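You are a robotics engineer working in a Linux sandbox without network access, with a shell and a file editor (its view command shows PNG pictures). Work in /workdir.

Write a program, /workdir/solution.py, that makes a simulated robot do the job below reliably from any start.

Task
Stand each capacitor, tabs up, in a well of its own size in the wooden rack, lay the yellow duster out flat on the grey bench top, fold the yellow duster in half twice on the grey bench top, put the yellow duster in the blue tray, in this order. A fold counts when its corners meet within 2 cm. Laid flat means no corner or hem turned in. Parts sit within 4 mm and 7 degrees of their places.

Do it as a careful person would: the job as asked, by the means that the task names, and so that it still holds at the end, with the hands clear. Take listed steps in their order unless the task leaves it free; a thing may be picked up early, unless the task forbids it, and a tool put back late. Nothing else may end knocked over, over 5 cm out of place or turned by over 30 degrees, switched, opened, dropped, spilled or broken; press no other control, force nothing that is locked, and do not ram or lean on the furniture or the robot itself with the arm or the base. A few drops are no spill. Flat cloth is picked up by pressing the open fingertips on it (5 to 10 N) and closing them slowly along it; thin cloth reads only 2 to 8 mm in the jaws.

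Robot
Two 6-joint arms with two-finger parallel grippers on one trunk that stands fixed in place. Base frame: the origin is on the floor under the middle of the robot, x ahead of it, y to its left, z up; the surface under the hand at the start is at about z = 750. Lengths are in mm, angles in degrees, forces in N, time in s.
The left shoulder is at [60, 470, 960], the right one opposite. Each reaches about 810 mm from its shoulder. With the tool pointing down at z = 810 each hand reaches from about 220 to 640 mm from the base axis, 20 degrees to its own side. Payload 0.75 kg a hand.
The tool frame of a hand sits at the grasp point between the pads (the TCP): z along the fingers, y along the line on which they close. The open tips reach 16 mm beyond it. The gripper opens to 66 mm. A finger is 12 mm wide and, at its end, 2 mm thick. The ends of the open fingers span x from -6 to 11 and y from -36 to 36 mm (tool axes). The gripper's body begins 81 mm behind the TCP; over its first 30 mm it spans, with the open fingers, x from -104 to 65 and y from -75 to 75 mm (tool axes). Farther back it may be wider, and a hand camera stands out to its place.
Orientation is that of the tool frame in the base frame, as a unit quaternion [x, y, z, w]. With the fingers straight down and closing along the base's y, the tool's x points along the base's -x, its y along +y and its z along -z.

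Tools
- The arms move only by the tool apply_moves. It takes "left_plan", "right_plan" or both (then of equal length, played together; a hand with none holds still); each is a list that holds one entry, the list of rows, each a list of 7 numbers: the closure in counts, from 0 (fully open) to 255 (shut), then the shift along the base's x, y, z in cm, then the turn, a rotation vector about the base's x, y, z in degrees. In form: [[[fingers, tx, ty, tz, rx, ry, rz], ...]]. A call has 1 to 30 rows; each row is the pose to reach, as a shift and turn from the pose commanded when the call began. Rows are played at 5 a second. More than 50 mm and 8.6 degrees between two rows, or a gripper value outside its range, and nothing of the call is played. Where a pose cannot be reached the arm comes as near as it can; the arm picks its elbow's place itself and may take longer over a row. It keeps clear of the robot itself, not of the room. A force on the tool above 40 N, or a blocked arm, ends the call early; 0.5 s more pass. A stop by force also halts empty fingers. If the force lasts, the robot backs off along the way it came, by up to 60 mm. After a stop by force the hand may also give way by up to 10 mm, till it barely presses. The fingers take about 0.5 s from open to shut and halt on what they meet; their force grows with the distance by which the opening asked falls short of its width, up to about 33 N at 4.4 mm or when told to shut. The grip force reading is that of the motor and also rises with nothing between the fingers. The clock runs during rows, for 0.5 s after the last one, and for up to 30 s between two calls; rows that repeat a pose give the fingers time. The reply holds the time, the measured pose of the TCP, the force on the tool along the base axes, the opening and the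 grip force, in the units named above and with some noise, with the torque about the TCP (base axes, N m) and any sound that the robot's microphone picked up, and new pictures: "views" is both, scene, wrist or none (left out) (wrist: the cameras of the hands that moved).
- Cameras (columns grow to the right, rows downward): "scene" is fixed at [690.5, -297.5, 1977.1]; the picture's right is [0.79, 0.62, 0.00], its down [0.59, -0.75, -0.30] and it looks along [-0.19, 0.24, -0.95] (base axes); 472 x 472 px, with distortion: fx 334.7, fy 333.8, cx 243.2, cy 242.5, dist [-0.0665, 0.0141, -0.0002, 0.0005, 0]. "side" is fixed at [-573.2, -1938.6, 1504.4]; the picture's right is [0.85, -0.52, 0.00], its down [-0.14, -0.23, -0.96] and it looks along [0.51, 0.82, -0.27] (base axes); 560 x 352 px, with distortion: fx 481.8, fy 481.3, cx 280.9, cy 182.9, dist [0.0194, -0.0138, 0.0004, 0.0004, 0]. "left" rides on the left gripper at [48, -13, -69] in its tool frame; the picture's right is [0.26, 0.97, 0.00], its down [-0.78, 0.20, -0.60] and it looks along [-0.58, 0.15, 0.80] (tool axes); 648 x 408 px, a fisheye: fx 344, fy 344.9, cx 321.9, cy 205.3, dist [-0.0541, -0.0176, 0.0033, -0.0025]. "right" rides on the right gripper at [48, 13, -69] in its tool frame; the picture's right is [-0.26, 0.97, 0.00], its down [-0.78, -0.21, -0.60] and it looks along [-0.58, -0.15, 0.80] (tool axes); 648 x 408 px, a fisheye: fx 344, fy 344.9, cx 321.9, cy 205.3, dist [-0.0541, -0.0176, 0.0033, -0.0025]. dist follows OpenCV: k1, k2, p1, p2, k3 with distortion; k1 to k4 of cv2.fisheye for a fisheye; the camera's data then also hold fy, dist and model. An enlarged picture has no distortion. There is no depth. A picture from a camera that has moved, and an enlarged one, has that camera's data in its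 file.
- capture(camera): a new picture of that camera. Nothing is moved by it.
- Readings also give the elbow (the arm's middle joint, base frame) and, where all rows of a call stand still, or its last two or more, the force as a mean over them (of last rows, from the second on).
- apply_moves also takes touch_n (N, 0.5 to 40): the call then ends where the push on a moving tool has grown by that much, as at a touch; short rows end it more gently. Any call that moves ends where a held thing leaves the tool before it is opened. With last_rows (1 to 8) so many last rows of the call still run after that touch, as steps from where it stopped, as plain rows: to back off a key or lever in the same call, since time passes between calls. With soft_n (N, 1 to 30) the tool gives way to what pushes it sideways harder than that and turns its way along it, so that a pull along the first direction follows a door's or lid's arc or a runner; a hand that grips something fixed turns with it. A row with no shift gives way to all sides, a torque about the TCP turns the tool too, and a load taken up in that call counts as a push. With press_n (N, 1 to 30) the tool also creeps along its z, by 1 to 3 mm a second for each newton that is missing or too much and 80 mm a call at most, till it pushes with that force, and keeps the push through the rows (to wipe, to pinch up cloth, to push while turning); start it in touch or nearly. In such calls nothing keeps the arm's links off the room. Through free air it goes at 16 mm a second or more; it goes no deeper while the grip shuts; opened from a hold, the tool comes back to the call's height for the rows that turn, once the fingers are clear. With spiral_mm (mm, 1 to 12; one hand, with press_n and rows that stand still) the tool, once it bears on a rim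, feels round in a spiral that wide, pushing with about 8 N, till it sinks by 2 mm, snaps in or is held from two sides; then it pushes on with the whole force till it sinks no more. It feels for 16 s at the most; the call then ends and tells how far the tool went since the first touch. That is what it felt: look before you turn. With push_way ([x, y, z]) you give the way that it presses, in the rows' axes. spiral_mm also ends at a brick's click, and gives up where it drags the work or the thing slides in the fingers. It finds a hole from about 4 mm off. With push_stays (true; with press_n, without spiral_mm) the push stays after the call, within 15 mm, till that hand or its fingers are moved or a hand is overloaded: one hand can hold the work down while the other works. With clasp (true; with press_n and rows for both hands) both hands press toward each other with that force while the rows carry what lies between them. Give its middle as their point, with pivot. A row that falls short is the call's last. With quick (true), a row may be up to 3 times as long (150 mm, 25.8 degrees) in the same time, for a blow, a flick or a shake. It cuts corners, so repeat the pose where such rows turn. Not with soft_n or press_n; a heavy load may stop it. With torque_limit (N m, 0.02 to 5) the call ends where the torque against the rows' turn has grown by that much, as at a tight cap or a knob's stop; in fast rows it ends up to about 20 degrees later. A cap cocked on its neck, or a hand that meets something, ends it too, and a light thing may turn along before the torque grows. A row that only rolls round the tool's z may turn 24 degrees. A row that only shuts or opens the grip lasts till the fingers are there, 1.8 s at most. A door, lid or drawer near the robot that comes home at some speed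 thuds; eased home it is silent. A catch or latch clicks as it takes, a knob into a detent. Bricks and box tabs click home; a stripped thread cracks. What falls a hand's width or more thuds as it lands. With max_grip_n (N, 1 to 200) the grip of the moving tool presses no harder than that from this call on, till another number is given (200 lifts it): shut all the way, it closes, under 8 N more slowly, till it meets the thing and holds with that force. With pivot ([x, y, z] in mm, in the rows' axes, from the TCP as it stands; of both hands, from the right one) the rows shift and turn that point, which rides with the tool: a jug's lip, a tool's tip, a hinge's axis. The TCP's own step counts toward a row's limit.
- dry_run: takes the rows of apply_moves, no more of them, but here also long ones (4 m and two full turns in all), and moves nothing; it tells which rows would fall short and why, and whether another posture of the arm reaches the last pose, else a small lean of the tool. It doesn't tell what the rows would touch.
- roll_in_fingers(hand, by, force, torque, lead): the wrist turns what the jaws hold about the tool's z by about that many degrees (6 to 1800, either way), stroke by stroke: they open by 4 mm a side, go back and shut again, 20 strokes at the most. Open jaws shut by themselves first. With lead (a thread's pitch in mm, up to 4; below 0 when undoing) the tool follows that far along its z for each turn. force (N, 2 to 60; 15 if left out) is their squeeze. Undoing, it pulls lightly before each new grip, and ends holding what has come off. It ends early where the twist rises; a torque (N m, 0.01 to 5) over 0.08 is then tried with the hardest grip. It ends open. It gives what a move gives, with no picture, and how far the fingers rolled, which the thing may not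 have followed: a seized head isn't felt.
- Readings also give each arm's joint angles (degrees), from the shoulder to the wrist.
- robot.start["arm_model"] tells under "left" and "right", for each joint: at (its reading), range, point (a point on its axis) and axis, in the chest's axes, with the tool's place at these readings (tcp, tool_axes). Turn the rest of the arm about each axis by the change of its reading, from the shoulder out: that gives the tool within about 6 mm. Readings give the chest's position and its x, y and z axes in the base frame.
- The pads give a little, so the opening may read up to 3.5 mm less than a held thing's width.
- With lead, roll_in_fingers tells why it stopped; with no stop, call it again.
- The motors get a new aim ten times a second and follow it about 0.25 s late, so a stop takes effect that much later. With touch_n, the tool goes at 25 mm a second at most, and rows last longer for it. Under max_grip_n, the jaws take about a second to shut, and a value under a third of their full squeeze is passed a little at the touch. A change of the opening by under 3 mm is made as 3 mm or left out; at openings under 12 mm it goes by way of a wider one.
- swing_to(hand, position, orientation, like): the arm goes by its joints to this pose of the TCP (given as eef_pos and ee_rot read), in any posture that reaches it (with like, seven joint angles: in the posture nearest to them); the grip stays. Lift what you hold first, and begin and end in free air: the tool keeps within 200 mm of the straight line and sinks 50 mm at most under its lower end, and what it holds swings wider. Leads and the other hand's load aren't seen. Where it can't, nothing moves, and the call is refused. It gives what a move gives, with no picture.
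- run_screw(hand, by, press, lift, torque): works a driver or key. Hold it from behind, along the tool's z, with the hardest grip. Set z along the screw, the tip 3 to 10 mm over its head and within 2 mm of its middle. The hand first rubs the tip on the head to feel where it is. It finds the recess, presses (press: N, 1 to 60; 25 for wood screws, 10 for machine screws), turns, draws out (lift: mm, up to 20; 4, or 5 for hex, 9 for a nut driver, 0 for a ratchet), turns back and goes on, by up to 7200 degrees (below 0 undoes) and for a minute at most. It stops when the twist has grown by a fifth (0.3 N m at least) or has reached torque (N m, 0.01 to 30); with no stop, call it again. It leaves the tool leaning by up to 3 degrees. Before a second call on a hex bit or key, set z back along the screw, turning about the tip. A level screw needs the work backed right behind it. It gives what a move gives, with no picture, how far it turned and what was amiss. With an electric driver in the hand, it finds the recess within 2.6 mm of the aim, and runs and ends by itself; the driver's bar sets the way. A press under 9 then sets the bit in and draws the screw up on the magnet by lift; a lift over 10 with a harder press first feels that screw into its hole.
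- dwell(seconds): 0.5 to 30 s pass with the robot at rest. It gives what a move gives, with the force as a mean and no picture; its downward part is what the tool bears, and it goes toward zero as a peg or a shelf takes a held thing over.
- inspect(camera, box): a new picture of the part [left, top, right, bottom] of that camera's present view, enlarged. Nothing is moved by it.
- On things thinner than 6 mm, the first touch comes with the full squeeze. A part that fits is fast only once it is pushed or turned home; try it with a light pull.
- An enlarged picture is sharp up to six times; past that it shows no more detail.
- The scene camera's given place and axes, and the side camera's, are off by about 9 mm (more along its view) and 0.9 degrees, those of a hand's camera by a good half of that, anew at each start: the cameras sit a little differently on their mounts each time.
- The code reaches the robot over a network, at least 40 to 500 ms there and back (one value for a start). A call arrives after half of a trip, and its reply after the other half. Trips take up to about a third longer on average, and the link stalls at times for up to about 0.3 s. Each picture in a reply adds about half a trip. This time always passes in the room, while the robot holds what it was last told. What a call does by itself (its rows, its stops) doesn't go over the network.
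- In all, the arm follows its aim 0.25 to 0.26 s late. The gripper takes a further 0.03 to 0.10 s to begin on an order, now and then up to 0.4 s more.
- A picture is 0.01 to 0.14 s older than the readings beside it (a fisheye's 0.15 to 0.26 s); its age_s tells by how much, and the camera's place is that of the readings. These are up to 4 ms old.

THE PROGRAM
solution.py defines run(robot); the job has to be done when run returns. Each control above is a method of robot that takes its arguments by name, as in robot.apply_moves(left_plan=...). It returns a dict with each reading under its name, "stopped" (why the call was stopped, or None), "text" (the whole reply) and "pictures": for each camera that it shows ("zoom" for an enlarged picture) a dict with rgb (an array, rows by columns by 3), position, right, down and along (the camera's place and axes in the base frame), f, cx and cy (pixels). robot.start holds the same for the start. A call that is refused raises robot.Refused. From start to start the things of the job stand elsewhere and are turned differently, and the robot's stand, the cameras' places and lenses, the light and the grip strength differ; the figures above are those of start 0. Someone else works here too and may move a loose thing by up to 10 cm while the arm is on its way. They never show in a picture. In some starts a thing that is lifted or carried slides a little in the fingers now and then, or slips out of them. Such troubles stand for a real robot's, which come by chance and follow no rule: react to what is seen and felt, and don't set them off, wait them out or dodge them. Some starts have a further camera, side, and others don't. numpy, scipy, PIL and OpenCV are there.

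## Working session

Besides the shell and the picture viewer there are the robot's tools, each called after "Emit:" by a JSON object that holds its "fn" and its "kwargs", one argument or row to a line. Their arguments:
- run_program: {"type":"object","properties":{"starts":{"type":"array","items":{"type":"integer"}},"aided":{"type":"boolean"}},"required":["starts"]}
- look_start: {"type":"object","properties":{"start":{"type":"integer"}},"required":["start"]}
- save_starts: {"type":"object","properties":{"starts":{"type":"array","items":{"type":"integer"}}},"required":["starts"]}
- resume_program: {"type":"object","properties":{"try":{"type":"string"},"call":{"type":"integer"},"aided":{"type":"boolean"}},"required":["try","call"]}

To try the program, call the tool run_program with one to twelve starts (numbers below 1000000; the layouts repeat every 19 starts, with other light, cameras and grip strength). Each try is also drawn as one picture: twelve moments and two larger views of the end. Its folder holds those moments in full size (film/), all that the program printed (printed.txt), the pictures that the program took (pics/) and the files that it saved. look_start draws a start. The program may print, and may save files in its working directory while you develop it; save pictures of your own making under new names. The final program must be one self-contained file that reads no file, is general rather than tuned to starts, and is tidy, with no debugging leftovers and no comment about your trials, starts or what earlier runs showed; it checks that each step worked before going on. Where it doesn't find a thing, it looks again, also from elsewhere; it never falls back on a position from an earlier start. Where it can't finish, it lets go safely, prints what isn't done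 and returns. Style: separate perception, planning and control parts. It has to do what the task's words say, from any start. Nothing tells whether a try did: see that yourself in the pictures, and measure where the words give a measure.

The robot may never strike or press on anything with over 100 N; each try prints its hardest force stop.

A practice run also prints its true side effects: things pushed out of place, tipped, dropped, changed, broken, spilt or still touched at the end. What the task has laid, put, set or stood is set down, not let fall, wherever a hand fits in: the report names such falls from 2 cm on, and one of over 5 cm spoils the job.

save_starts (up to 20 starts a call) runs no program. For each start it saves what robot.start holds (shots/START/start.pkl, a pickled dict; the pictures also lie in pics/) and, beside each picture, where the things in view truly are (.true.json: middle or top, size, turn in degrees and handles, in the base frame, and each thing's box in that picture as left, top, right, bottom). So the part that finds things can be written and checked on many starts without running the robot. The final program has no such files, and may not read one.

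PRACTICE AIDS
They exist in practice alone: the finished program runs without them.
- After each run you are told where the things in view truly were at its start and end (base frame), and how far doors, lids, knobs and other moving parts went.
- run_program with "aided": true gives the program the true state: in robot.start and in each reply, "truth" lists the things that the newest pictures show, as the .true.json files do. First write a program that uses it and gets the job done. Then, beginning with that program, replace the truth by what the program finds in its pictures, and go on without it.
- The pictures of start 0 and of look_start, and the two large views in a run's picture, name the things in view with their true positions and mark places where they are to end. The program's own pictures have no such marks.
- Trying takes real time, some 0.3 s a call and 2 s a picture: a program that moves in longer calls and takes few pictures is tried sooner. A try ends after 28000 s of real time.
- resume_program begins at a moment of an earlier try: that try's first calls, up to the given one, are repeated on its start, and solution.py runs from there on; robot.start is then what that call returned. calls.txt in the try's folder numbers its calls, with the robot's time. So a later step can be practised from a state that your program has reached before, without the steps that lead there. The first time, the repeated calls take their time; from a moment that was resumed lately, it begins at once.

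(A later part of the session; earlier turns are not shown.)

```bash
cd /workdir && cat src/d_capacitors.py src/f_calibration.py
```

```text
# ======================================================================================================
# Perception: the capacitors
# ======================================================================================================

@dataclass(eq=False)
class Capacitor:
    """`pose` has its origin in the middle of the foot and its z toward the tabs."""
    kind: Kind
    pose: np.ndarray
    well: int = None

    @property
    def foot(self):
        return self.pose[:3, 3]

    @property
    def lid(self):
        return carry(self.pose, self.kind.height * UP)

    @property
    def upright(self):
        return self.pose[2, 2] > 0.95

    def hull(self, grow=0.0):
        rim = circle(self.kind.radius + grow, 16)[0]
        tabs = rim / 2 + (self.kind.height + TAB_HEIGHT + grow) * UP
        return carry(self.pose, np.vstack([rim - grow * UP, rim + (self.kind.height + grow) * UP, tabs]))

    def distances(self, points):
        local, half = carry(inverse(self.pose), points), (self.kind.height + TAB_HEIGHT) / 2
        return outside(np.c_[np.hypot(local[:, 0], local[:, 1]) - self.kind.radius, np.abs(local[:, 2] - half) - half])


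def capacitor_colours(view):
    """How much each pixel looks like a lid, and like each kind's sleeve."""
    rgb = smooth(view.rgb, 0.9)
    green, blue = shares(rgb)
    level, plain = rgb.mean(-1), ramp(blue, 0.56, 0.64)
    lid = ramp(-green, -0.965, -0.93) * ramp(-blue, -1.15, -1.08) * ramp(level, 30, 42) * ramp(-level, -145, -125)
    tabs = cv2.morphologyEx(lid * plain, cv2.MORPH_CLOSE, cv2.getStructuringElement(cv2.MORPH_ELLIPSE, (11, 11)))
    colours = {'lid': np.maximum(lid * plain, tabs * (1 - plain)),
               'blue': ramp(blueness(rgb), 0.06, 0.2),
               'white': ramp(level, 125, 160) * ramp(blue, 0.7, 0.8) * ramp(-green, -0.99, -0.965),
               'black': ramp(-level, -62, -45) * plain}
    colours['silver'] = ramp(level, 55, 75) * ramp(blue, 0.7, 0.8) * (1 - colours['blue']) * (1 - colours['lid'])
    return colours


def standing_scores(view, colours, kind, grid, hidden):
    """How well a capacitor with its foot at each point of the grid fits the picture, and where that can be told."""
    def mean_over(image, height, inner, outer):
        offsets = np.linalg.norm(Grid(np.eye(4), (2 * outer, 2 * outer), grid.step).local, axis=-1)
        weights = (ramp(offsets - inner, -grid.step / 2, grid.step / 2) if inner else 1.0) * ramp(outer - offsets, -grid.step / 2, grid.step / 2)
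        return cv2.filter2D(view.sample(grid.points + height * UP, image), -1, weights / weights.sum())

    lid, sleeve, radius = colours['lid'], colours[kind.name], kind.radius
    score = mean_over(lid, kind.height, 0, kind.lid - 0.5) - mean_over(lid, kind.height, kind.lid + 1, radius + 3)
    body = np.maximum(lid, sleeve) - (colours['white'] if kind.name == 'silver' else 0)
    fits = np.mean([mean_over(body, share * kind.height, 0, radius - 2) for share in (0.15, 0.6)], 0)
    if kind.name != 'black':
        fits = (fits + mean_over(sleeve, kind.height, kind.lid + 0.5, radius - 0.3)) / 2
    return score * (0.3 + 0.7 * np.clip(fits, 0, 1)), mean_over(~hidden, kind.height, 0, radius) > 0.85


def find_standing(views, masks, area, size, kinds=KINDS, step=1.5):
    """Upright capacitors with their feet on the level of `area`, best first, each with its score."""
    grid, found = Grid(area, size, step), []
    colours = [capacitor_colours(view) for view in views]
    for kind in kinds:
        scores, seen = np.array([standing_scores(view, colour, kind, grid, mask)
                                 for view, colour, mask in zip(views, colours, masks)]).transpose(1, 0, 2, 3)
        score = ((scores * seen).sum(0) / np.maximum(seen.sum(0), min(len(views), 2))).astype(np.float32)
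        peaks = np.argwhere((score == cv2.dilate(score, np.ones((9, 9)))) & (score > 0.2))
        found += [(score[row, column], Capacitor(kind, make_pose(grid.points[row, column]))) for row, column in peaks]
    kept = []
    for score, each in sorted(found, key=lambda pair: -pair[0]):
        if all(flat_distance(each.foot, other.foot) > each.kind.radius + other.kind.radius - 2 for _, other in kept):
            kept.append((score, each))
    return kept


def capacitor_edges(capacitor, eye):
    """Points, tangents and outward directions of the lid's edge and of the body's outline, in the capacitor's frame."""
    kind, eye = capacitor.kind, carry(inverse(capacitor.pose), eye)
    points, tangents, outwards = circle(kind.lid, 48)
    lid = (points + kind.height * UP, tangents, outwards)
    spread = np.arccos(min(1.0, kind.radius / np.hypot(*eye[:2])))
    outwards = heading(bearing(eye) + spread * np.r_[np.linspace(-0.9, 0.9, 20), [-1.0] * 14, [1.0] * 14])
    heights = np.r_[[0.3] * 20, np.tile(np.linspace(3, kind.height - 8, 14), 2)]
    tangents = np.vstack([np.cross(UP, outwards[:20]), np.tile(UP, (28, 1))])
    return lid, (kind.radius * outwards + np.outer(heights, UP), tangents, outwards)


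def edge_steps(kind):
    """How the colour steps outward at the lid's edge and at the body's outline."""
    def levels(colours):
        return np.log(colours + 25)

    def contrast(inner, outer):
        return np.linalg.norm(levels(outer) - levels(inner), axis=-1)

    def bluer(inner, outer):
        return (levels(outer) - levels(inner)) @ (-1.0, 0.0, 1.0)

    def brighter(inner, outer):
        return (outer - inner)[..., 2] / 150

    return {'blue': bluer, 'black': contrast}.get(kind.name, brighter), contrast


def fit_standing(view, capacitor, hidden):
    """The foot of an upright capacitor from its edges, or None."""
    scale = view.focal[0] / np.linalg.norm(capacitor.lid - view.position)
    spreads, change = np.array([3.0, 3.0, 0.5, 0.2]), np.zeros(4)
    for reach in (2.0, 1.2, 0.8):
        pose = shifted(capacitor.pose, change[:3] * spreads[:3])
        lid, body = capacitor_edges(Capacitor(capacitor.kind, pose), view.position)
        edges = [snap_to_edges(view, carry(pose, points), tangents, outwards, reach, step, least)
                 for (points, tangents, outwards), step, least in zip((lid, body), edge_steps(capacitor.kind), (0.08, 0.15))]
        edges[1].found &= values_at(hidden, edges[1].pixels, 1) < 0.1
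        if edges[0].found.sum() < 14:
            return None

        def misses(x):
            foot = capacitor.foot + x[:3] * spreads[:3]
            return np.r_[edges[0].misses(view, foot + lid[0] + x[3] * spreads[3] * lid[2]),
                         edges[1].misses(view, foot + body[0])] / (0.3 + 0.1 * scale)

        change = least_squares(lambda x: np.r_[softened(misses(x), 1.2 * reach), 3 * x], change).x
    if np.sum(np.abs(misses(change)[:edges[0].found.sum()]) < 2.0) < 14:
        return None
    return capacitor.foot + change[:3] * spreads[:3]


class Hold:
    """How a capacitor lies in the fingers, and how it looked there when it was taken; views are in the tool frame."""

    def __init__(self, kind, pose, view, hidden):
        self.kind, self.taken, self.pose = kind, pose, pose
        disc = Grid(lifted(np.eye(4), kind.height), (2 * kind.radius, 2 * kind.radius), 1.0).points.reshape(-1, 3)
        outwards = np.tile(circle(1.0, 90)[0], (26, 1))
        body = kind.radius * outwards + np.outer(np.repeat(kind.height - 1.4 * np.arange(26), 90), UP)
        points = carry(pose, np.vstack([disc[np.hypot(disc[:, 0], disc[:, 1]) < kind.radius - 0.5], body]))
        normals = np.vstack([np.tile(UP, (len(points) - len(body), 1)), outwards]) @ pose[:3, :3].T
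        shown = (np.sum(normals * unit(view.position - points), 1) > 0.3) & (values_at(hidden, view.project(points), 1) < 0.1)
        self.points, self.view = points[shown], view

    @staticmethod
    def _detail(view, sigma):
        level = np.log(view.rgb.mean(-1) + 30)
        return np.clip(smooth(level, sigma) - smooth(level, 3 * sigma), -0.12, 0.12)

    def _likeness(self, view, changes, sigma):
        slides = np.array([make_pose(PAD) @ small_pose((x, 0, z, 0, swing, 0)) @ make_pose(-PAD) for x, z, swing in changes])
        points = self.points[::int(sigma)]
        was = self.view.sample(points[None], self._detail(self.view, sigma))[0]
        now = view.sample(np.einsum('nij,pj->npi', slides[:, :3, :3], points) + slides[:, None, :3, 3], self._detail(view, sigma))
        return unit(now - now.mean(1, keepdims=True)) @ unit(was - was.mean()), slides

    def update(self, view):
        """Takes in a new view; tells by how much the foot has moved in the fingers."""
        changes = np.array(list(itertools.product(np.arange(-9, 9.1, 1.5), np.arange(-4.5, 19, 1.5), np.arange(-24, 25, 4))))
        scores, _ = self._likeness(view, changes, 3.0)
        best = changes[np.argmax(scores - 0.006 * np.linalg.norm(changes * (1, 1, 0.5), axis=1))]
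        changes = np.vstack([np.zeros(3), best + np.array(list(itertools.product(*[np.arange(-3, 4)] * 3))) * (0.4, 0.4, 1.0)])
        scores, slides = self._likeness(view, changes, 1.3)
        pose = slides[scores.argmax() if scores.max() > max(0.45, scores[0] + 0.12) else 0] @ self.taken
        moved, self.pose = np.linalg.norm(pose[:3, 3] - self.pose[:3, 3]), pose
        return moved

# ======================================================================================================
# Calibration: where the hands and the cameras truly are
# ======================================================================================================

class ArmModel:
    """An arm's true geometry: its readings corrected for joint offsets, sag, base tilt and the camera's seat."""
    OFFSETS, SAG, BASE, SEAT, FLANGE = slice(0, 6), slice(6, 12), slice(12, 18), slice(18, 24), slice(24, 27)
    SPREADS = np.array([1.5, 1.5, 1.5, 3, 3, 3] + [1e-4, 0.03, 0.05, 0.1, 0.1, 1e-4]
                       + [1, 1, 1, 0.5, 0.5, 1e-4] + [5, 5, 6, 0.5, 0.5, 0.5] + [1, 1, 0.7])

    def __init__(self, side, start):
        self.chain = Chain(start['arm_model'][side], np.array(start['chest position']))
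        self.mount = inverse(self.chain.tool) @ View(start['pictures'][side]).pose
        self.errors = np.zeros(len(self.SPREADS))

    def _base(self):
        foot = make_pose(self.chain.points[0])
        return foot @ small_pose(self.errors[self.BASE]) @ inverse(foot)

    def _slack(self, torques):
        return np.radians(self.errors[self.OFFSETS] + self.errors[self.SAG] * torques)

    def tool(self, joints, torques=None):
        torques = self.chain.weight_torques(joints) if torques is None else torques
        return self._base() @ self.chain.pose(joints + self._slack(torques)) @ make_pose(self.errors[self.FLANGE])

    @property
    def seat(self):
        """The camera's pose in the tool frame."""
        return make_pose(self.errors[self.SEAT][:3]) @ self.mount @ small_pose(np.r_[0, 0, 0, self.errors[self.SEAT][3:]])

    def joints_for(self, pose, seed=None):
        """The joint readings at which the tool truly has this pose, or None."""
        pose = inverse(self._base()) @ pose @ make_pose(-self.errors[self.FLANGE])
        joints = self.chain.direct(pose) if seed is None else self.chain.backward(pose, seed + self._slack(0.0))
        return None if joints is None else joints - self._slack(self.chain.weight_torques(joints))

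    def joints_behind(self, view, seed):
        """The joint readings that go with a picture of this hand's camera."""
        joints = self.chain.backward(view.pose @ inverse(self.mount), seed)
        return seed if joints is None else joints


@dataclass
class RackShot:
    """The rack as seen from one camera; `model` and `joints` are None for the scene camera."""
    model: object
    joints: object
    in_camera: np.ndarray
    weight: np.ndarray

    @staticmethod
    def of(model, joints, in_camera, information):
        floor = np.diag(np.array([0.2, 0.2, 0.2, 0.05, 0.05, 0.05]) ** 2)
        spread = 0.3 * np.linalg.inv(information) + floor
        return RackShot(model, joints, in_camera, np.linalg.cholesky(np.linalg.inv(spread)).T)


def calibrate(shots, fingers, scene_pose, rack):
    """Sets the arms' errors so that all shots agree; gives the scene camera's pose, the rack's, and the shots that fit.

    `fingers` holds, for each arm's model, a view of its camera and the pixels of the fingertips in it.
    """
    models, count = list(fingers), len(ArmModel.SPREADS)
    spreads = np.r_[np.tile(ArmModel.SPREADS, len(models)), [7, 7, 12, 0.9, 0.9, 0.9], [50, 50, 0.1]]
    torques = [None if shot.model is None else shot.model.chain.weight_torques(shot.joints) for shot in shots]

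    def unpack(scaled):
        values = scaled * spreads
        for i, model in enumerate(models):
            model.errors = values[i * count:(i + 1) * count]
        return scene_pose @ small_pose(values[-9:-3]), rack @ level_pose(values[-3], values[-2], 0, values[-1])

    def misfits(scaled):
        scene, place = unpack(scaled)
        parts = []
        for shot, torque, counts in zip(shots, torques, trusted):
            camera = scene if shot.model is None else shot.model.tool(shot.joints, torque) @ shot.model.seat
            parts.append(counts * shot.weight @ pose_change(inverse(camera @ shot.in_camera) @ place))
        for model, (view, pixels) in fingers.items():
            if pixels is not None:
                parts.append((view.placed(model.seat).project(FINGER_CORNER * [[1, -1, 1], [1, 1, 1]]) - pixels).ravel())
        return np.concatenate(parts + [scaled])

    scaled, trusted = np.zeros(len(spreads)), np.ones(len(shots), bool)
    while True:
        scaled = least_squares(misfits, scaled, max_nfev=5).x
        sizes = np.sqrt(np.mean(misfits(scaled)[:6 * len(shots)].reshape(-1, 6) ** 2, 1))
        if sizes.max() < 2.5:
            return (*unpack(scaled), trusted)
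        trusted[sizes.argmax()] = False
```

```bash
cd /workdir && cat src/g_planning.py
```

```text
# ======================================================================================================
# Planning: what is in the way, and poses that keep clear of it
# ======================================================================================================

STAND_FRONT, STAND_TOP_Z = 215.0, 875.0      # the robot's own stand


def box_surface(low, high, spacing):
    axes = [np.linspace(a, b, int((b - a) / spacing) + 2) for a, b in zip(low, high)]
    points = np.stack(np.meshgrid(*axes), -1).reshape(-1, 3)
    return points[np.any(np.isclose(points, low) | np.isclose(points, high), 1)]


def finger_points(opening):
    """Points on the two fingers, in the tool frame."""
    depth, across, face, side = (part.ravel() for part in np.meshgrid(
        [16, 8, 0, -10, -20, -32, -45, -60], np.linspace(-1, 1, 5), [0, 1], [-1, 1]))
    width, thickness = np.interp(depth, (-45, 16), (23, 7)), np.interp(depth, (-45, 16), (18, 3))
    return np.stack([2 + across * width, side * (opening / 2 + face * thickness), depth], 1)


HAND_BODY = np.vstack([box_surface(low, high, 18) for low, high in (
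    ((-26, -76, -110), (26, 76, -64)), ((28, -34, -100), (68, 34, -55)),
    ((-116, -25, -140), (-60, 25, -84)), ((-42, -42, -225), (42, 42, -110)))])


def hand_points(opening):
    return np.vstack([finger_points(opening), HAND_BODY])


def distance_to_block(points, top, size):
    """From a block that stands on the bench; `top` is the pose of the middle of its upper face."""
    local = carry(inverse(top), points)
    return outside(np.c_[np.abs(local[:, :2]) - size[:2] / 2, local[:, 2]])


@dataclass
class Room:
    """What is known of the things on the bench."""
    bench: np.ndarray = None
    card: np.ndarray = None
    tray: np.ndarray = None
    rack: np.ndarray = None
    capacitors: list = field(default_factory=list)

    @property
    def wall(self):
        return self.bench[1, 3] + BENCH_SIZE[1] / 2 + WALL_GAP

    def well_floor(self, well):
        return carry(self.rack, WELLS[well][1]) - WELL_DEPTH * UP

    def free_wells(self, kind):
        taken = [each.well for each in self.capacitors]
        return [well for well, (size, _) in enumerate(WELLS) if size == kind and well not in taken]

    def loose_capacitors(self):
        return [each for each in self.capacitors if each.well is None]

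    def place_rack(self, pose):
        self.rack = pose
        for each in self.capacitors:
            if each.well is not None:
                each.pose = make_pose(self.well_floor(each.well))

    def open_bench(self, points):
        """Which points lie on the bench, but not under the rack or the card."""
        return (within(carry(inverse(self.bench), points), BENCH_SIZE, 5) & (self.furniture_gaps(points) > WALL_GAP - 5)
                & ~within(carry(inverse(self.rack), points), RACK_SIZE, 5))

    def furniture_gaps(self, points):
        """Each point's distance from the wall, the robot's stand and the instruction card."""
        gaps = np.minimum(self.wall - points[:, 1], outside(np.c_[points[:, 0] - STAND_FRONT, points[:, 2] - STAND_TOP_Z]))
        if self.card is not None:
            local = carry(inverse(self.card), points)
            front = local @ unit((-CARD_SIZE[2], 0, CARD_RIDGE))
            gaps = np.minimum(gaps, outside(np.c_[front, np.abs(local[:, 1]) - CARD_SIZE[1] / 2]))
        return gaps

    def thing_gaps(self, points, spared=()):
        """Each point's distance from the rack, the tray and the capacitors, but for those `spared`."""
        gaps = [distance_to_block(points, getattr(self, name), size)
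                for name, size in (('rack', RACK_SIZE), ('tray', TRAY_SIZE))
                if getattr(self, name) is not None and not any(name is other for other in spared)]
        gaps += [each.distances(points) for each in self.capacitors if not any(each is other for other in spared)]
        return np.min(gaps + [np.full(len(points), np.inf)], 0)

    def clearance(self, pose, opening=FULL_OPENING, spared=()):
        """How near a hand comes to anything; the furniture's place is less sure, so it counts as nearer."""
        points = carry(pose, hand_points(opening))
        return min(self.furniture_gaps(points).min() - 8, self.thing_gaps(points, spared).min(),
                   carry(pose, HAND_BODY)[:, 2].min() - BENCH_Z)


def ease_of(model, pose):
    """How many degrees the arm is from a limit, from full stretch or from a straight wrist at this pose."""
    joints = model.joints_for(pose)
    if joints is None:
        return -1.0
    return float(np.degrees(min(model.chain.margin(joints), joints[2] - np.radians(12), joints[4] - np.radians(6))))


def viewing_pose(model, target, axes, distance, ahead=14.0):
    """The pose from which the hand's camera sees `target` so many degrees ahead of the fingers' direction."""
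    way = np.array([-np.sin(np.radians(ahead)), 0.0, np.cos(np.radians(ahead))])
    return make_pose(target - axes @ (model.seat[:3, 3] * (1, 0, 1) + distance * way), axes)


# Yaw, lean, roll, the camera's distance, and how far ahead of the fingers the rack appears.
SURVEY_STAGES = (
    ('left', ((-25, -3, 0, 420, 42), (0, -5, 0, 420, 42), (30, -3, 0, 420, 42), (65, 10, 0, 390, 38))),
    ('left', ((35, 25, 10, 290, 14), (30, 5, -22, 270, 14), (0, 3, 0, 270, 14), (-30, 5, 18, 270, 14), (-15, 28, 0, 290, 14),
              (5, 12, 0, 290, 30))),
    ('right', ((65, 25, 0, 470, 30), (85, 10, 0, 480, 42), (45, 22, 22, 480, 36), (70, 32, -20, 560, 34),
               (100, 22, 15, 600, 44), (60, 18, 25, 640, 48), (80, 38, 0, 600, 28), (78, 12, -12, 700, 52))))
SURVEY_FLOOR_Z = 895.0


def survey_poses(room, model, ways):
    """Varied poses from which a hand's camera sees the rack."""
    poses = []
    for yaw, lean, roll, distance, ahead in ways:
        for more in itertools.product((0, 40, 80, 120), (0, 10, 20), (0, 20)):
            pose = viewing_pose(model, room.rack[:3, 3], tool_axes(yaw + more[2], lean + more[1], roll), distance + more[0], ahead)
            pose = lifted(pose, max(0.0, SURVEY_FLOOR_Z - pose[2, 3]))
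            if ease_of(model, pose) > 8 and room.clearance(pose) > 30:
                poses.append(pose)
                break
    return poses


def resting_pose(side):
    return make_pose((260, 500, 1040) if side == 'left' else (280, -440, 1020), tool_axes())


def arm_solids(model, joints):
    """Point sets whose hulls hold the arm."""
    _, _, (_, shoulder, elbow, _, wrist, _) = model.chain.forward(joints)
    ball = 42 * unit(box_surface((-1, -1, -1), (1, 1, 1), 1.5))
    tool = model.tool(joints)
    return [np.vstack([shoulder + ball, elbow + ball]), np.vstack([elbow + ball, wrist + ball]),
            carry(tool, HAND_BODY), carry(tool, finger_points(FULL_OPENING))]


def hidden_by_fingers(view, tool, opening):
    """Mask of what the hand's own fingers, and the lens's rim, hide in its camera's picture."""
    pixels = np.stack(np.meshgrid(*map(np.arange, view.size)), -1)
    hidden = np.linalg.norm(pixels - view.centre, axis=-1) > (318 if view.model == 'fisheye' else np.inf)
    for side in (-1, 1):
        outline_of_finger = [(x, side * (opening / 2 + y), z) for z, xs, ys in ((17.5, (-5, 9), (-0.5, 4)), (-50, (-23, 27), (4, 34)))
                             for x in xs for y in ys]
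        hidden |= view.covered_by(carry(tool, outline_of_finger))
    return hidden


GRIP_DEPTH = 14.0                            # of the pads, below a capacitor's lid
GRIP_ROOM, RELEASE_ROOM = 14.0, 8.0          # by how much the fingers open wider than a capacitor


def upright_hold(kind, lean):
    """The pose in the tool frame of an upright capacitor that is taken with this lean."""
    axes = tool_axes(0, lean)
    return inverse(make_pose((kind.height - GRIP_DEPTH) * UP - axes @ PAD, axes))


def hand_for(held, foot, yaw):
    """The hand's pose that stands a held capacitor on `foot`."""
    return level_pose(*foot, np.radians(yaw)) @ inverse(held)


def best_yaw(room, model, capacitor, held, foot, room_to_open):
    """The merit and the yaw of the best way to come down on `foot` with this hold; the yaw is None if there is no way."""
    best, opening = (-np.inf, None), 2 * capacitor.kind.radius + room_to_open
    natural = np.degrees(bearing(foot - model.chain.shoulder)) / 2
    for yaw in sorted(np.arange(-120.0, 121.0, 10.0), key=lambda yaw: abs(yaw - natural)):
        pose, detour = hand_for(held, foot, yaw), 0.06 * abs(yaw - natural)
        if 9.0 - detour <= best[0]:
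            break
        gap = min(room.clearance(lifted(pose, height), opening, (capacitor,)) for height in (0, 20, 45))
        if gap > 1.5:
            ease = min(ease_of(model, lifted(pose, height)) for height in (-5, 110))
            merit = min(gap, 9.0) - detour - 0.3 * max(0.0, 20 - ease)
            if ease > 4 and merit > best[0]:
                best = (merit, yaw)
    return best


def plan_transfer(room, model, capacitor, well):
    """Merit, lean and yaw for taking a capacitor such that it can be stood in this well; None if there is no way."""
    plans = []
    for lean in (0.0, 10.0, 20.0, 28.0, 36.0):
        held = upright_hold(capacitor.kind, lean)
        first, yaw = best_yaw(room, model, capacitor, held, capacitor.foot, GRIP_ROOM)
        second, _ = best_yaw(room, model, capacitor, held, room.well_floor(well), RELEASE_ROOM)
        if np.isfinite(first + second):
            plans.append((first + second - 0.1 * lean, lean, yaw))
            if plans[-1][0] > 14:
                break
    return max(plans, default=None)


def next_transfer(room, model):
    """The capacitor to take next, its well, and the lean and yaw of the grip; those near the rack go first."""
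    best = None
    for capacitor in sorted(room.loose_capacitors(), key=lambda each: flat_distance(each.foot, room.rack[:3, 3])):
        for well in room.free_wells(capacitor.kind):
            plan = plan_transfer(room, model, capacitor, well) if capacitor.upright else None
            if plan is not None:
                if best is None or plan[0] > best[0]:
                    best = (plan[0], capacitor, well, *plan[1:])
                break
        if best is not None and best[0] > 11:
            break
    return None if best is None else best[1:]


def free_spots(room, capacitor, near):
    """Places on the bench where a capacitor can stand with room round it, the nearest first."""
    front = room.bench[0, 3] - BENCH_SIZE[0] / 2
    spots = at_height(np.array(list(itertools.product(np.arange(front + 45, 560, 20), np.arange(280, room.wall - 90, 20)))), BENCH_Z)
    spots = spots[np.minimum(room.thing_gaps(spots + 20 * UP, (capacitor,)), room.furniture_gaps(spots)) > capacitor.kind.radius + 25]
    return spots[np.argsort(flat_distance(spots, near))]


def scouting_poses(room, model, shift):
    """Poses from which the left hand's camera sees its half of the bench, and the rack from several sides."""
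    poses, front = [], room.bench[0, 3] - BENCH_SIZE[0] / 2
    places = [((front + 25, room.wall - back), 0, -10) for back in (490, 330, 170)]
    places += [(room.rack[:2, 3] + offset, yaw, 0) for offset, yaw in (((-60, 90), -10), ((20, -10), 0), ((-70, -110), 15))]
    for place, yaw, lean in places:
        for back, more in ((0, 0), (40, 5), (80, 10), (120, 20), (170, 30)):
            x, y = np.asarray(place) + shift[:2] - (back, 0)
            pose = make_pose((max(x, 250), min(y, room.wall - 130), 985.0), tool_axes(yaw, lean + more))
            if ease_of(model, pose) > 8 and room.clearance(pose) > 25:
                poses.append(pose)
                break
    return poses


def least_gap(room, start, end, points, spared):
    """How near these points of the tool frame come to anything on the straight way between two poses."""
    count = int(np.linalg.norm(end[:3, 3] - start[:3, 3]) / 15) + 5
    swept = np.vstack([carry(blend(start, end, share), points) for share in np.linspace(0, 1, count)])
    return min(room.thing_gaps(swept, spared).min(), room.furniture_gaps(swept).min() + 6)


def route_over(room, start, end, points, spared=(), floor=0.0):
    """Poses that lead up from `start`, across as low as is safe but not under `floor`, and down to `end`."""
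    for height in max(min(start[2, 3], end[2, 3]), floor) + np.arange(0.0, 200.0, 12.0):
        first, second = (lifted(pose, max(0.0, height - pose[2, 3])) for pose in (start, end))
        if least_gap(room, first, second, points, spared) > 14:
            break
    return [first, second, end]
```

```bash
cd /workdir && cat src/h_control.py src/j_survey.py
```

```text
# ======================================================================================================
# Control
# ======================================================================================================

ROW_TIME, MOST_ROWS = 0.2, 30
ROW_SHIFT, ROW_TURN = 48.0, np.radians(8.3)


class Friction:
    """Learns how far from its aim each joint comes to rest: it sags under its load and drags against its motion."""

    def __init__(self):
        # For each joint, in degrees: offset, sag per N m, drag, drag per N m.
        self.terms = np.array([[0, 0, 0.12, 0], [0, 0.11, 0.2, 0.075], [0, 0.05, 0.15, 0.06]] + [[0, 0, 0.25, 0]] * 3)
        self.spread = np.tile(np.diag(np.array([0.15, 0.04, 0.1, 0.02]) ** 2), (6, 1, 1))

    @staticmethod
    def _factors(torques, ways):
        return np.stack([np.ones(6), torques, -ways, -ways * np.abs(torques)], 1)

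    def lag(self, torques, ways):
        return np.radians(np.sum(self._factors(torques, ways) * self.terms, 1))

    def learn(self, torques, ways, lag, travel):
        """Takes in the lag of those joints that came to rest after moving."""
        misses = np.degrees(lag - self.lag(torques, ways))
        for i, factors in enumerate(self._factors(torques, ways)):
            if abs(ways[i]) > 0.9 and abs(misses[i]) < 1.5:
                self.spread[i] += np.diag([1.0, 0, 0.3, 0]) * (0.02 + 0.002 * min(np.degrees(travel), 30)) ** 2
                gain = self.spread[i] @ factors / (factors @ self.spread[i] @ factors + 0.06 ** 2)
                self.terms[i] += gain * misses[i]
                self.spread[i] -= np.outer(gain, factors @ self.spread[i])

    def expect_new_load(self):
        self.spread[:, 0, 0] += np.array([0, 0.3, 0.2, 0.1, 0.2, 0]) ** 2


class Arm:
    """What is known of one arm: its readings, the pose that it was last told, and its grip."""

    def __init__(self, side, start):
        self.side = side
        self.model, self.friction = ArmModel(side, start), Friction()
        self.frame = View(start['pictures'][side])
        self.bench_colour = bench_colour(self.frame)
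        self.command = None
        self.closure = 0.0
        self.read(start)

    def read(self, reply):
        joints = np.radians(np.array(reply[self.side + '_joint angles'])[Chain.JOINTS])
        pose, jacobian, _ = self.model.chain.forward(joints)
        miss, shifts = reply[self.side + '_eef_pos'] - pose[:3, 3], jacobian[:3]
        self.joints = joints + shifts.T @ np.linalg.solve(shifts @ shifts.T + 150 ** 2 * np.eye(3), miss)
        self.opening = reply[self.side + '_gripper_width']
        self.grip_force = reply[self.side + '_gripper_force']

    @property
    def pose(self):
        return self.model.tool(self.joints)

    @property
    def position(self):
        return self.pose[:3, 3]

    def joints_along(self, poses):
        track, joints = [], self.joints
        for pose in poses:
            joints = self.model.joints_for(pose, joints)
            if joints is None or self.model.chain.margin(joints) < np.radians(1):
                raise Trouble(f'the {self.side} arm does not reach {np.round(pose[:3, 3])}')
            track.append(joints)
        return np.array(track)

    def aims_along(self, track):
        """Joint aims that make up for sag and drag, and the way in which each joint moves last."""
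        aims, ways, former = [], np.zeros(6), self.joints
        for joints in track:
            step = joints - former
            ways = np.where(np.abs(step) > np.radians(0.015), np.sign(step), ways)
            former = np.where(np.abs(step) > np.radians(0.015), joints, former)
            aims.append(joints - self.friction.lag(self.model.chain.weight_torques(joints), ways))
        return aims, ways

    def resting_aim(self, joints):
        """The aim under which the joints stay where they are without creeping."""
        return joints - self.friction.lag(self.model.chain.weight_torques(joints), np.zeros(6))

    def row(self, command, closure):
        swing = turn_vector(command[:3, :3] @ self.command[:3, :3].T)
        return [float(value) for value in np.r_[closure, (command[:3, 3] - self.command[:3, 3]) / 10, np.degrees(swing)]]


def closure_for(opening):
    return float(np.clip(255 * (1 - opening / FULL_OPENING), 0, 255))


def separation(first, second):
    """Distance and angle between two poses."""
    return np.linalg.norm(first[:3, 3] - second[:3, 3]), np.linalg.norm(turn_vector(first[:3, :3] @ second[:3, :3].T))


def timed_rows(routes, speed, spin):
    """The poses, row by row, along routes of equally many poses, played together with a gentle start and end."""
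    legs = np.array([[separation(a, b) for a, b in zip(route, route[1:])] for route in routes]).max(0)
    ends = np.r_[0, np.cumsum(np.maximum(legs[:, 0] / speed, np.degrees(legs[:, 1]) / spin) + 1e-6)]
    count = int(np.ceil(ends[-1] / ROW_TIME + (0.9 if ends[-1] > 0.05 else 0)))
    paces = np.minimum(1.0, np.minimum(np.arange(1, count + 1), np.arange(count, 0, -1)) / 2)
    marks = np.interp(np.cumsum(paces) / paces.sum() * ends[-1], ends, np.arange(len(ends)))
    spots = [(min(int(mark), len(legs) - 1), mark - min(int(mark), len(legs) - 1)) for mark in marks]
    return [[blend(route[leg], route[leg + 1], share) for leg, share in spots] for route in routes]


def within_row_limits(starts, commands):
    """The rows of commands for several arms, with more put in wherever a step would be too long."""
    rows, former = [], starts
    for row in zip(*commands):
        steps = np.array([separation(a, b) for a, b in zip(former, row)]) / (ROW_SHIFT, ROW_TURN)
        parts = int(steps.max()) + 1
        rows += [[blend(a, b, (i + 1) / parts) for a, b in zip(former, row)] for i in range(parts)]
        former = row
    return rows


class Rig:
    """The robot's two arms and its cameras. Poses are true ones, as far as the arms' models know."""

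    def __init__(self, robot):
        self.robot = robot
        self.left, self.right = self.arms = tuple(Arm(side, robot.start) for side in ('left', 'right'))
        scene = View(robot.start['pictures']['scene'])
        self.scene_pose, self.scene_given, self.scene_colour = scene.pose, scene.pose, bench_colour(scene)
        self.scene_frame = scene

    def _call(self, control, **arguments):
        reply = getattr(self.robot, control)(**arguments)
        if 'left_joint angles' in reply:
            for arm in self.arms:
                arm.read(reply)
        return reply

    def _swing(self, arm, joints):
        command = arm.model.chain.pose(arm.resting_aim(joints))
        reply = self._call('swing_to', hand=arm.side, position=command[:3, 3].tolist(),
                           orientation=Rotation.from_matrix(command[:3, :3]).as_quat().tolist(),
                           like=np.insert(np.degrees(joints), 2, 0.0).tolist())
        arm.command = None if reply['stopped'] else command

    def know_command(self, arm):
        """Rows count from the pose last told, which a stop or a press changes; a swing on the spot sets it anew."""
        for _ in range(3):
            if arm.command is None:
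                self._swing(arm, arm.joints)
        if arm.command is None:
            raise Trouble(f'the {arm.side} arm is held up')

    def _play(self, arms, rows, closures=None, **options):
        """Plays rows of commands; gives the last reply."""
        calls = -(-len(rows) // MOST_ROWS)
        for part in np.array_split(np.arange(len(rows)), calls):
            plans = {arm.side + '_plan': [[arm.row(rows[k][i], arm.closure if closures is None else closures[k][i])
                                           for k in part]] for i, arm in enumerate(arms)}
            reply = self._call('apply_moves', **plans, **options)
            for i, arm in enumerate(arms):
                arm.command = None if reply['stopped'] else rows[part[-1]][i]
            if reply['stopped']:
                break
        return reply

    def move(self, routes, speed=160.0, spin=36.0, free=True):
        """Takes each arm through its list of poses; with `free` nothing is to hold the hands back."""
        arms = list(routes)
        for arm in arms:
            self.know_command(arm)
        timed = timed_rows([[arm.pose] + list(routes[arm]) for arm in arms], speed, spin)
        tracks = [arm.joints_along(poses) for arm, poses in zip(arms, timed)]
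        plans = [arm.aims_along(track) for arm, track in zip(arms, tracks)]
        commands = [[arm.model.chain.pose(aim) for aim in aims + [aims[-1], arm.resting_aim(track[-1])]]
                    for arm, track, (aims, _) in zip(arms, tracks, plans)]
        before = [arm.joints for arm in arms]
        reply = self._play(arms, within_row_limits([arm.command for arm in arms], commands))
        if reply['stopped']:
            raise Trouble(reply['stopped'])
        for arm, track, (aims, ways), was in zip(arms, tracks, plans, before):
            if free:
                moved = np.abs(arm.joints - was) > np.radians(0.08)
                arm.friction.learn(arm.model.chain.weight_torques(arm.joints), ways * moved,
                                   arm.joints - aims[-1], np.abs(track[-1] - was).max())

    def go(self, arm, *poses, **manner):
        self.move({arm: poses}, **manner)

    def settle(self, arm, pose, tolerance=0.5, tries=4):
        """Corrects the hand's pose till it is within `tolerance` mm."""
        for _ in range(tries):
            distance, angle = separation(arm.pose, pose)
            if distance + 60 * angle < tolerance:
                return
            self.go(arm, pose, speed=60)

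    def grip(self, openings, rows=1, **options):
        """Sets the openings of the hands, which stand still, over so many rows."""
        arms = list(openings)
        for arm in arms:
            self.know_command(arm)
        closures = np.linspace([arm.closure for arm in arms], [closure_for(openings[arm]) for arm in arms], rows + 1)[1:]
        for arm, closure in zip(arms, closures[-1]):
            arm.closure = closure
        self._play(arms, [[arm.command for arm in arms]] * rows, closures, **options)

    def look(self, arm, points=None):
        """A picture from a hand's camera, enlarged round `points` if they are given."""
        if points is None:
            view = View(self._call('capture', camera=arm.side)['pictures'][arm.side])
            arm.bench_colour = bench_colour(view, arm.bench_colour)
            arm.joints = arm.model.joints_behind(view, arm.joints)
            pose = arm.pose @ arm.model.seat
        else:
            box = arm.frame.placed(arm.pose @ arm.model.seat).box_round(points)
            view = View(self._call('inspect', camera=arm.side, box=box)['pictures']['zoom'])
            arm.bench_colour = bench_colour(view, arm.bench_colour)
            pose = arm.pose @ arm.model.seat @ inverse(arm.model.chain.pose(arm.joints) @ arm.model.mount) @ view.pose
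        view.rgb *= GREY / arm.bench_colour
        return view.placed(pose)

    def overview(self, points=None):
        """A picture from the scene camera, enlarged round `points` if they are given."""
        if points is None:
            view = View(self._call('capture', camera='scene')['pictures']['scene'])
        else:
            box = self.scene_frame.placed(self.scene_pose).box_round(points)
            view = View(self._call('inspect', camera='scene', box=box)['pictures']['zoom'])
        self.scene_colour = bench_colour(view, self.scene_colour)
        view.rgb *= GREY / self.scene_colour
        return view.placed(self.scene_pose @ inverse(self.scene_given) @ view.pose)


# ======================================================================================================
# The job: looking round
# ======================================================================================================

def hidden_by_arms(rig, view):
    return np.any([view.covered_by(solid) for arm in rig.arms for solid in arm_solids(arm.model, arm.joints)], 0)


def hand_view(rig, arm):
    """A picture from a hand's camera and the mask of what its fingers hide."""
    view = rig.look(arm)
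    return view, hidden_by_fingers(view, arm.pose, arm.opening)


def rack_points(rack, margin=15.0):
    return carry(rack, box_corners(RACK_SIZE + 2 * margin))


def find_furniture(rig, room):
    scene = rig.overview()
    room.bench = find_bench(scene)
    room.card = find_card(scene, room.bench)
    room.tray = find_tray(scene, level_pose(500, 0, BENCH_Z + TRAY_SIZE[2], 0), 400, 88)


def hidden_by_capacitors(room, view):
    return np.any([view.covered_by(each.hull(1.5)) for each in room.capacitors] + [np.zeros(view.rgb.shape[:2], bool)], 0)


def rack_from_above(rig, room):
    """Finds the rack with the scene camera; gives that camera's shot of it."""
    view = rig.overview()
    rough = search_rack(view, level_pose(520, 200, RACK_TOP_Z, -np.pi / 2), 320, 88, hidden_by_arms(rig, view))
    view = rig.overview(rack_points(rough, 25))
    hidden = hidden_by_arms(rig, view)
    room.place_rack(search_rack(view, rough, 12, 4, hidden))
    hidden |= hidden_by_capacitors(room, view)
    level, free = (fit_rack(view, room.rack, level, hidden) for level in (True, False))
    if level is None or free is None or not free.sure:
        raise Trouble('the scene camera does not show the rack')
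    room.place_rack(level.pose)
    return RackShot.of(None, None, inverse(rig.scene_pose) @ free.pose, free.information)


def photograph_rack(rig, room, arm, ways):
    """Takes one hand round the rack; gives its shots of the rack, and each whole picture with the joints behind it."""
    shots, pictures = [], []
    for pose in survey_poses(room, arm.model, ways):
        rig.go(arm, pose)
        view, hidden = hand_view(rig, arm)
        pictures.append((view, arm.joints))
        rough = aim_at_rack(view, room.rack, hidden)
        if np.linalg.norm(view.position - rough[:3, 3]) > 350:
            view = rig.look(arm, rack_points(rough))
        for _ in range(2):
            sighting = fit_rack(view, rough, level=False, hidden=hidden_by_fingers(view, arm.pose, arm.opening))
            if sighting is not None and sighting.support > 150 and sighting.share > 0.65:
                shots.append(RackShot.of(arm.model, arm.joints, inverse(arm.pose @ arm.model.seat) @ sighting.pose, sighting.information))
                break
            rough = rough if sighting is None else sighting.pose
    return shots, pictures


def calibrate_on_rack(rig, room):
    """Calibrates both arms and the scene camera, in stages; gives the left hand's views."""
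    rig.move({arm: [resting_pose(arm.side)] for arm in rig.arms})
    find_furniture(rig, room)
    shots, pictures, fingers = [rack_from_above(rig, room)], {arm: [] for arm in rig.arms}, {}
    for side, ways in SURVEY_STAGES:
        arm = getattr(rig, side)
        if arm is rig.right:
            rig.go(rig.left, lifted(rig.left.pose, max(0.0, 960 - rig.left.position[2])), resting_pose('left'))
        new_shots, new_pictures = photograph_rack(rig, room, arm, ways)
        if len(new_shots) < len(ways) / 2:
            raise Trouble(f'the {side} hand does not see the rack')
        shots, pictures[arm] = shots + new_shots, pictures[arm] + new_pictures
        views = [view.placed(arm.model.mount) for view, _ in pictures[arm]]
        fingers[arm.model] = (views[0], find_fingertips(views))
        rig.scene_pose, room.rack, trusted = calibrate(shots, fingers, rig.scene_given, room.rack)
        if not trusted[0] or trusted.mean() < 0.75:
            raise Trouble('the cameras do not agree on the rack')
        if ways is SURVEY_STAGES[0][1]:
            find_furniture(rig, room)
    rig.go(rig.right, resting_pose('right'))
    rack = room.rack
    rack_from_above(rig, room)
    if separation(rack, room.rack)[0] > 3:
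        raise Trouble('the rack has been moved')
    find_furniture(rig, room)
    model = rig.left.model
    return [view.placed(model.tool(joints) @ model.seat) for view, joints in pictures[rig.left]]


def survey(rig):
    """Finds the fixed things and calibrates the robot; gives the room and the left hand's views of it."""
    room = Room()
    for _ in range(3):
        try:
            return room, calibrate_on_rack(rig, room)
        except Trouble as trouble:
            print(f'Looking round again: {trouble}.')
    raise Trouble('the robot could not be calibrated on the rack')
```

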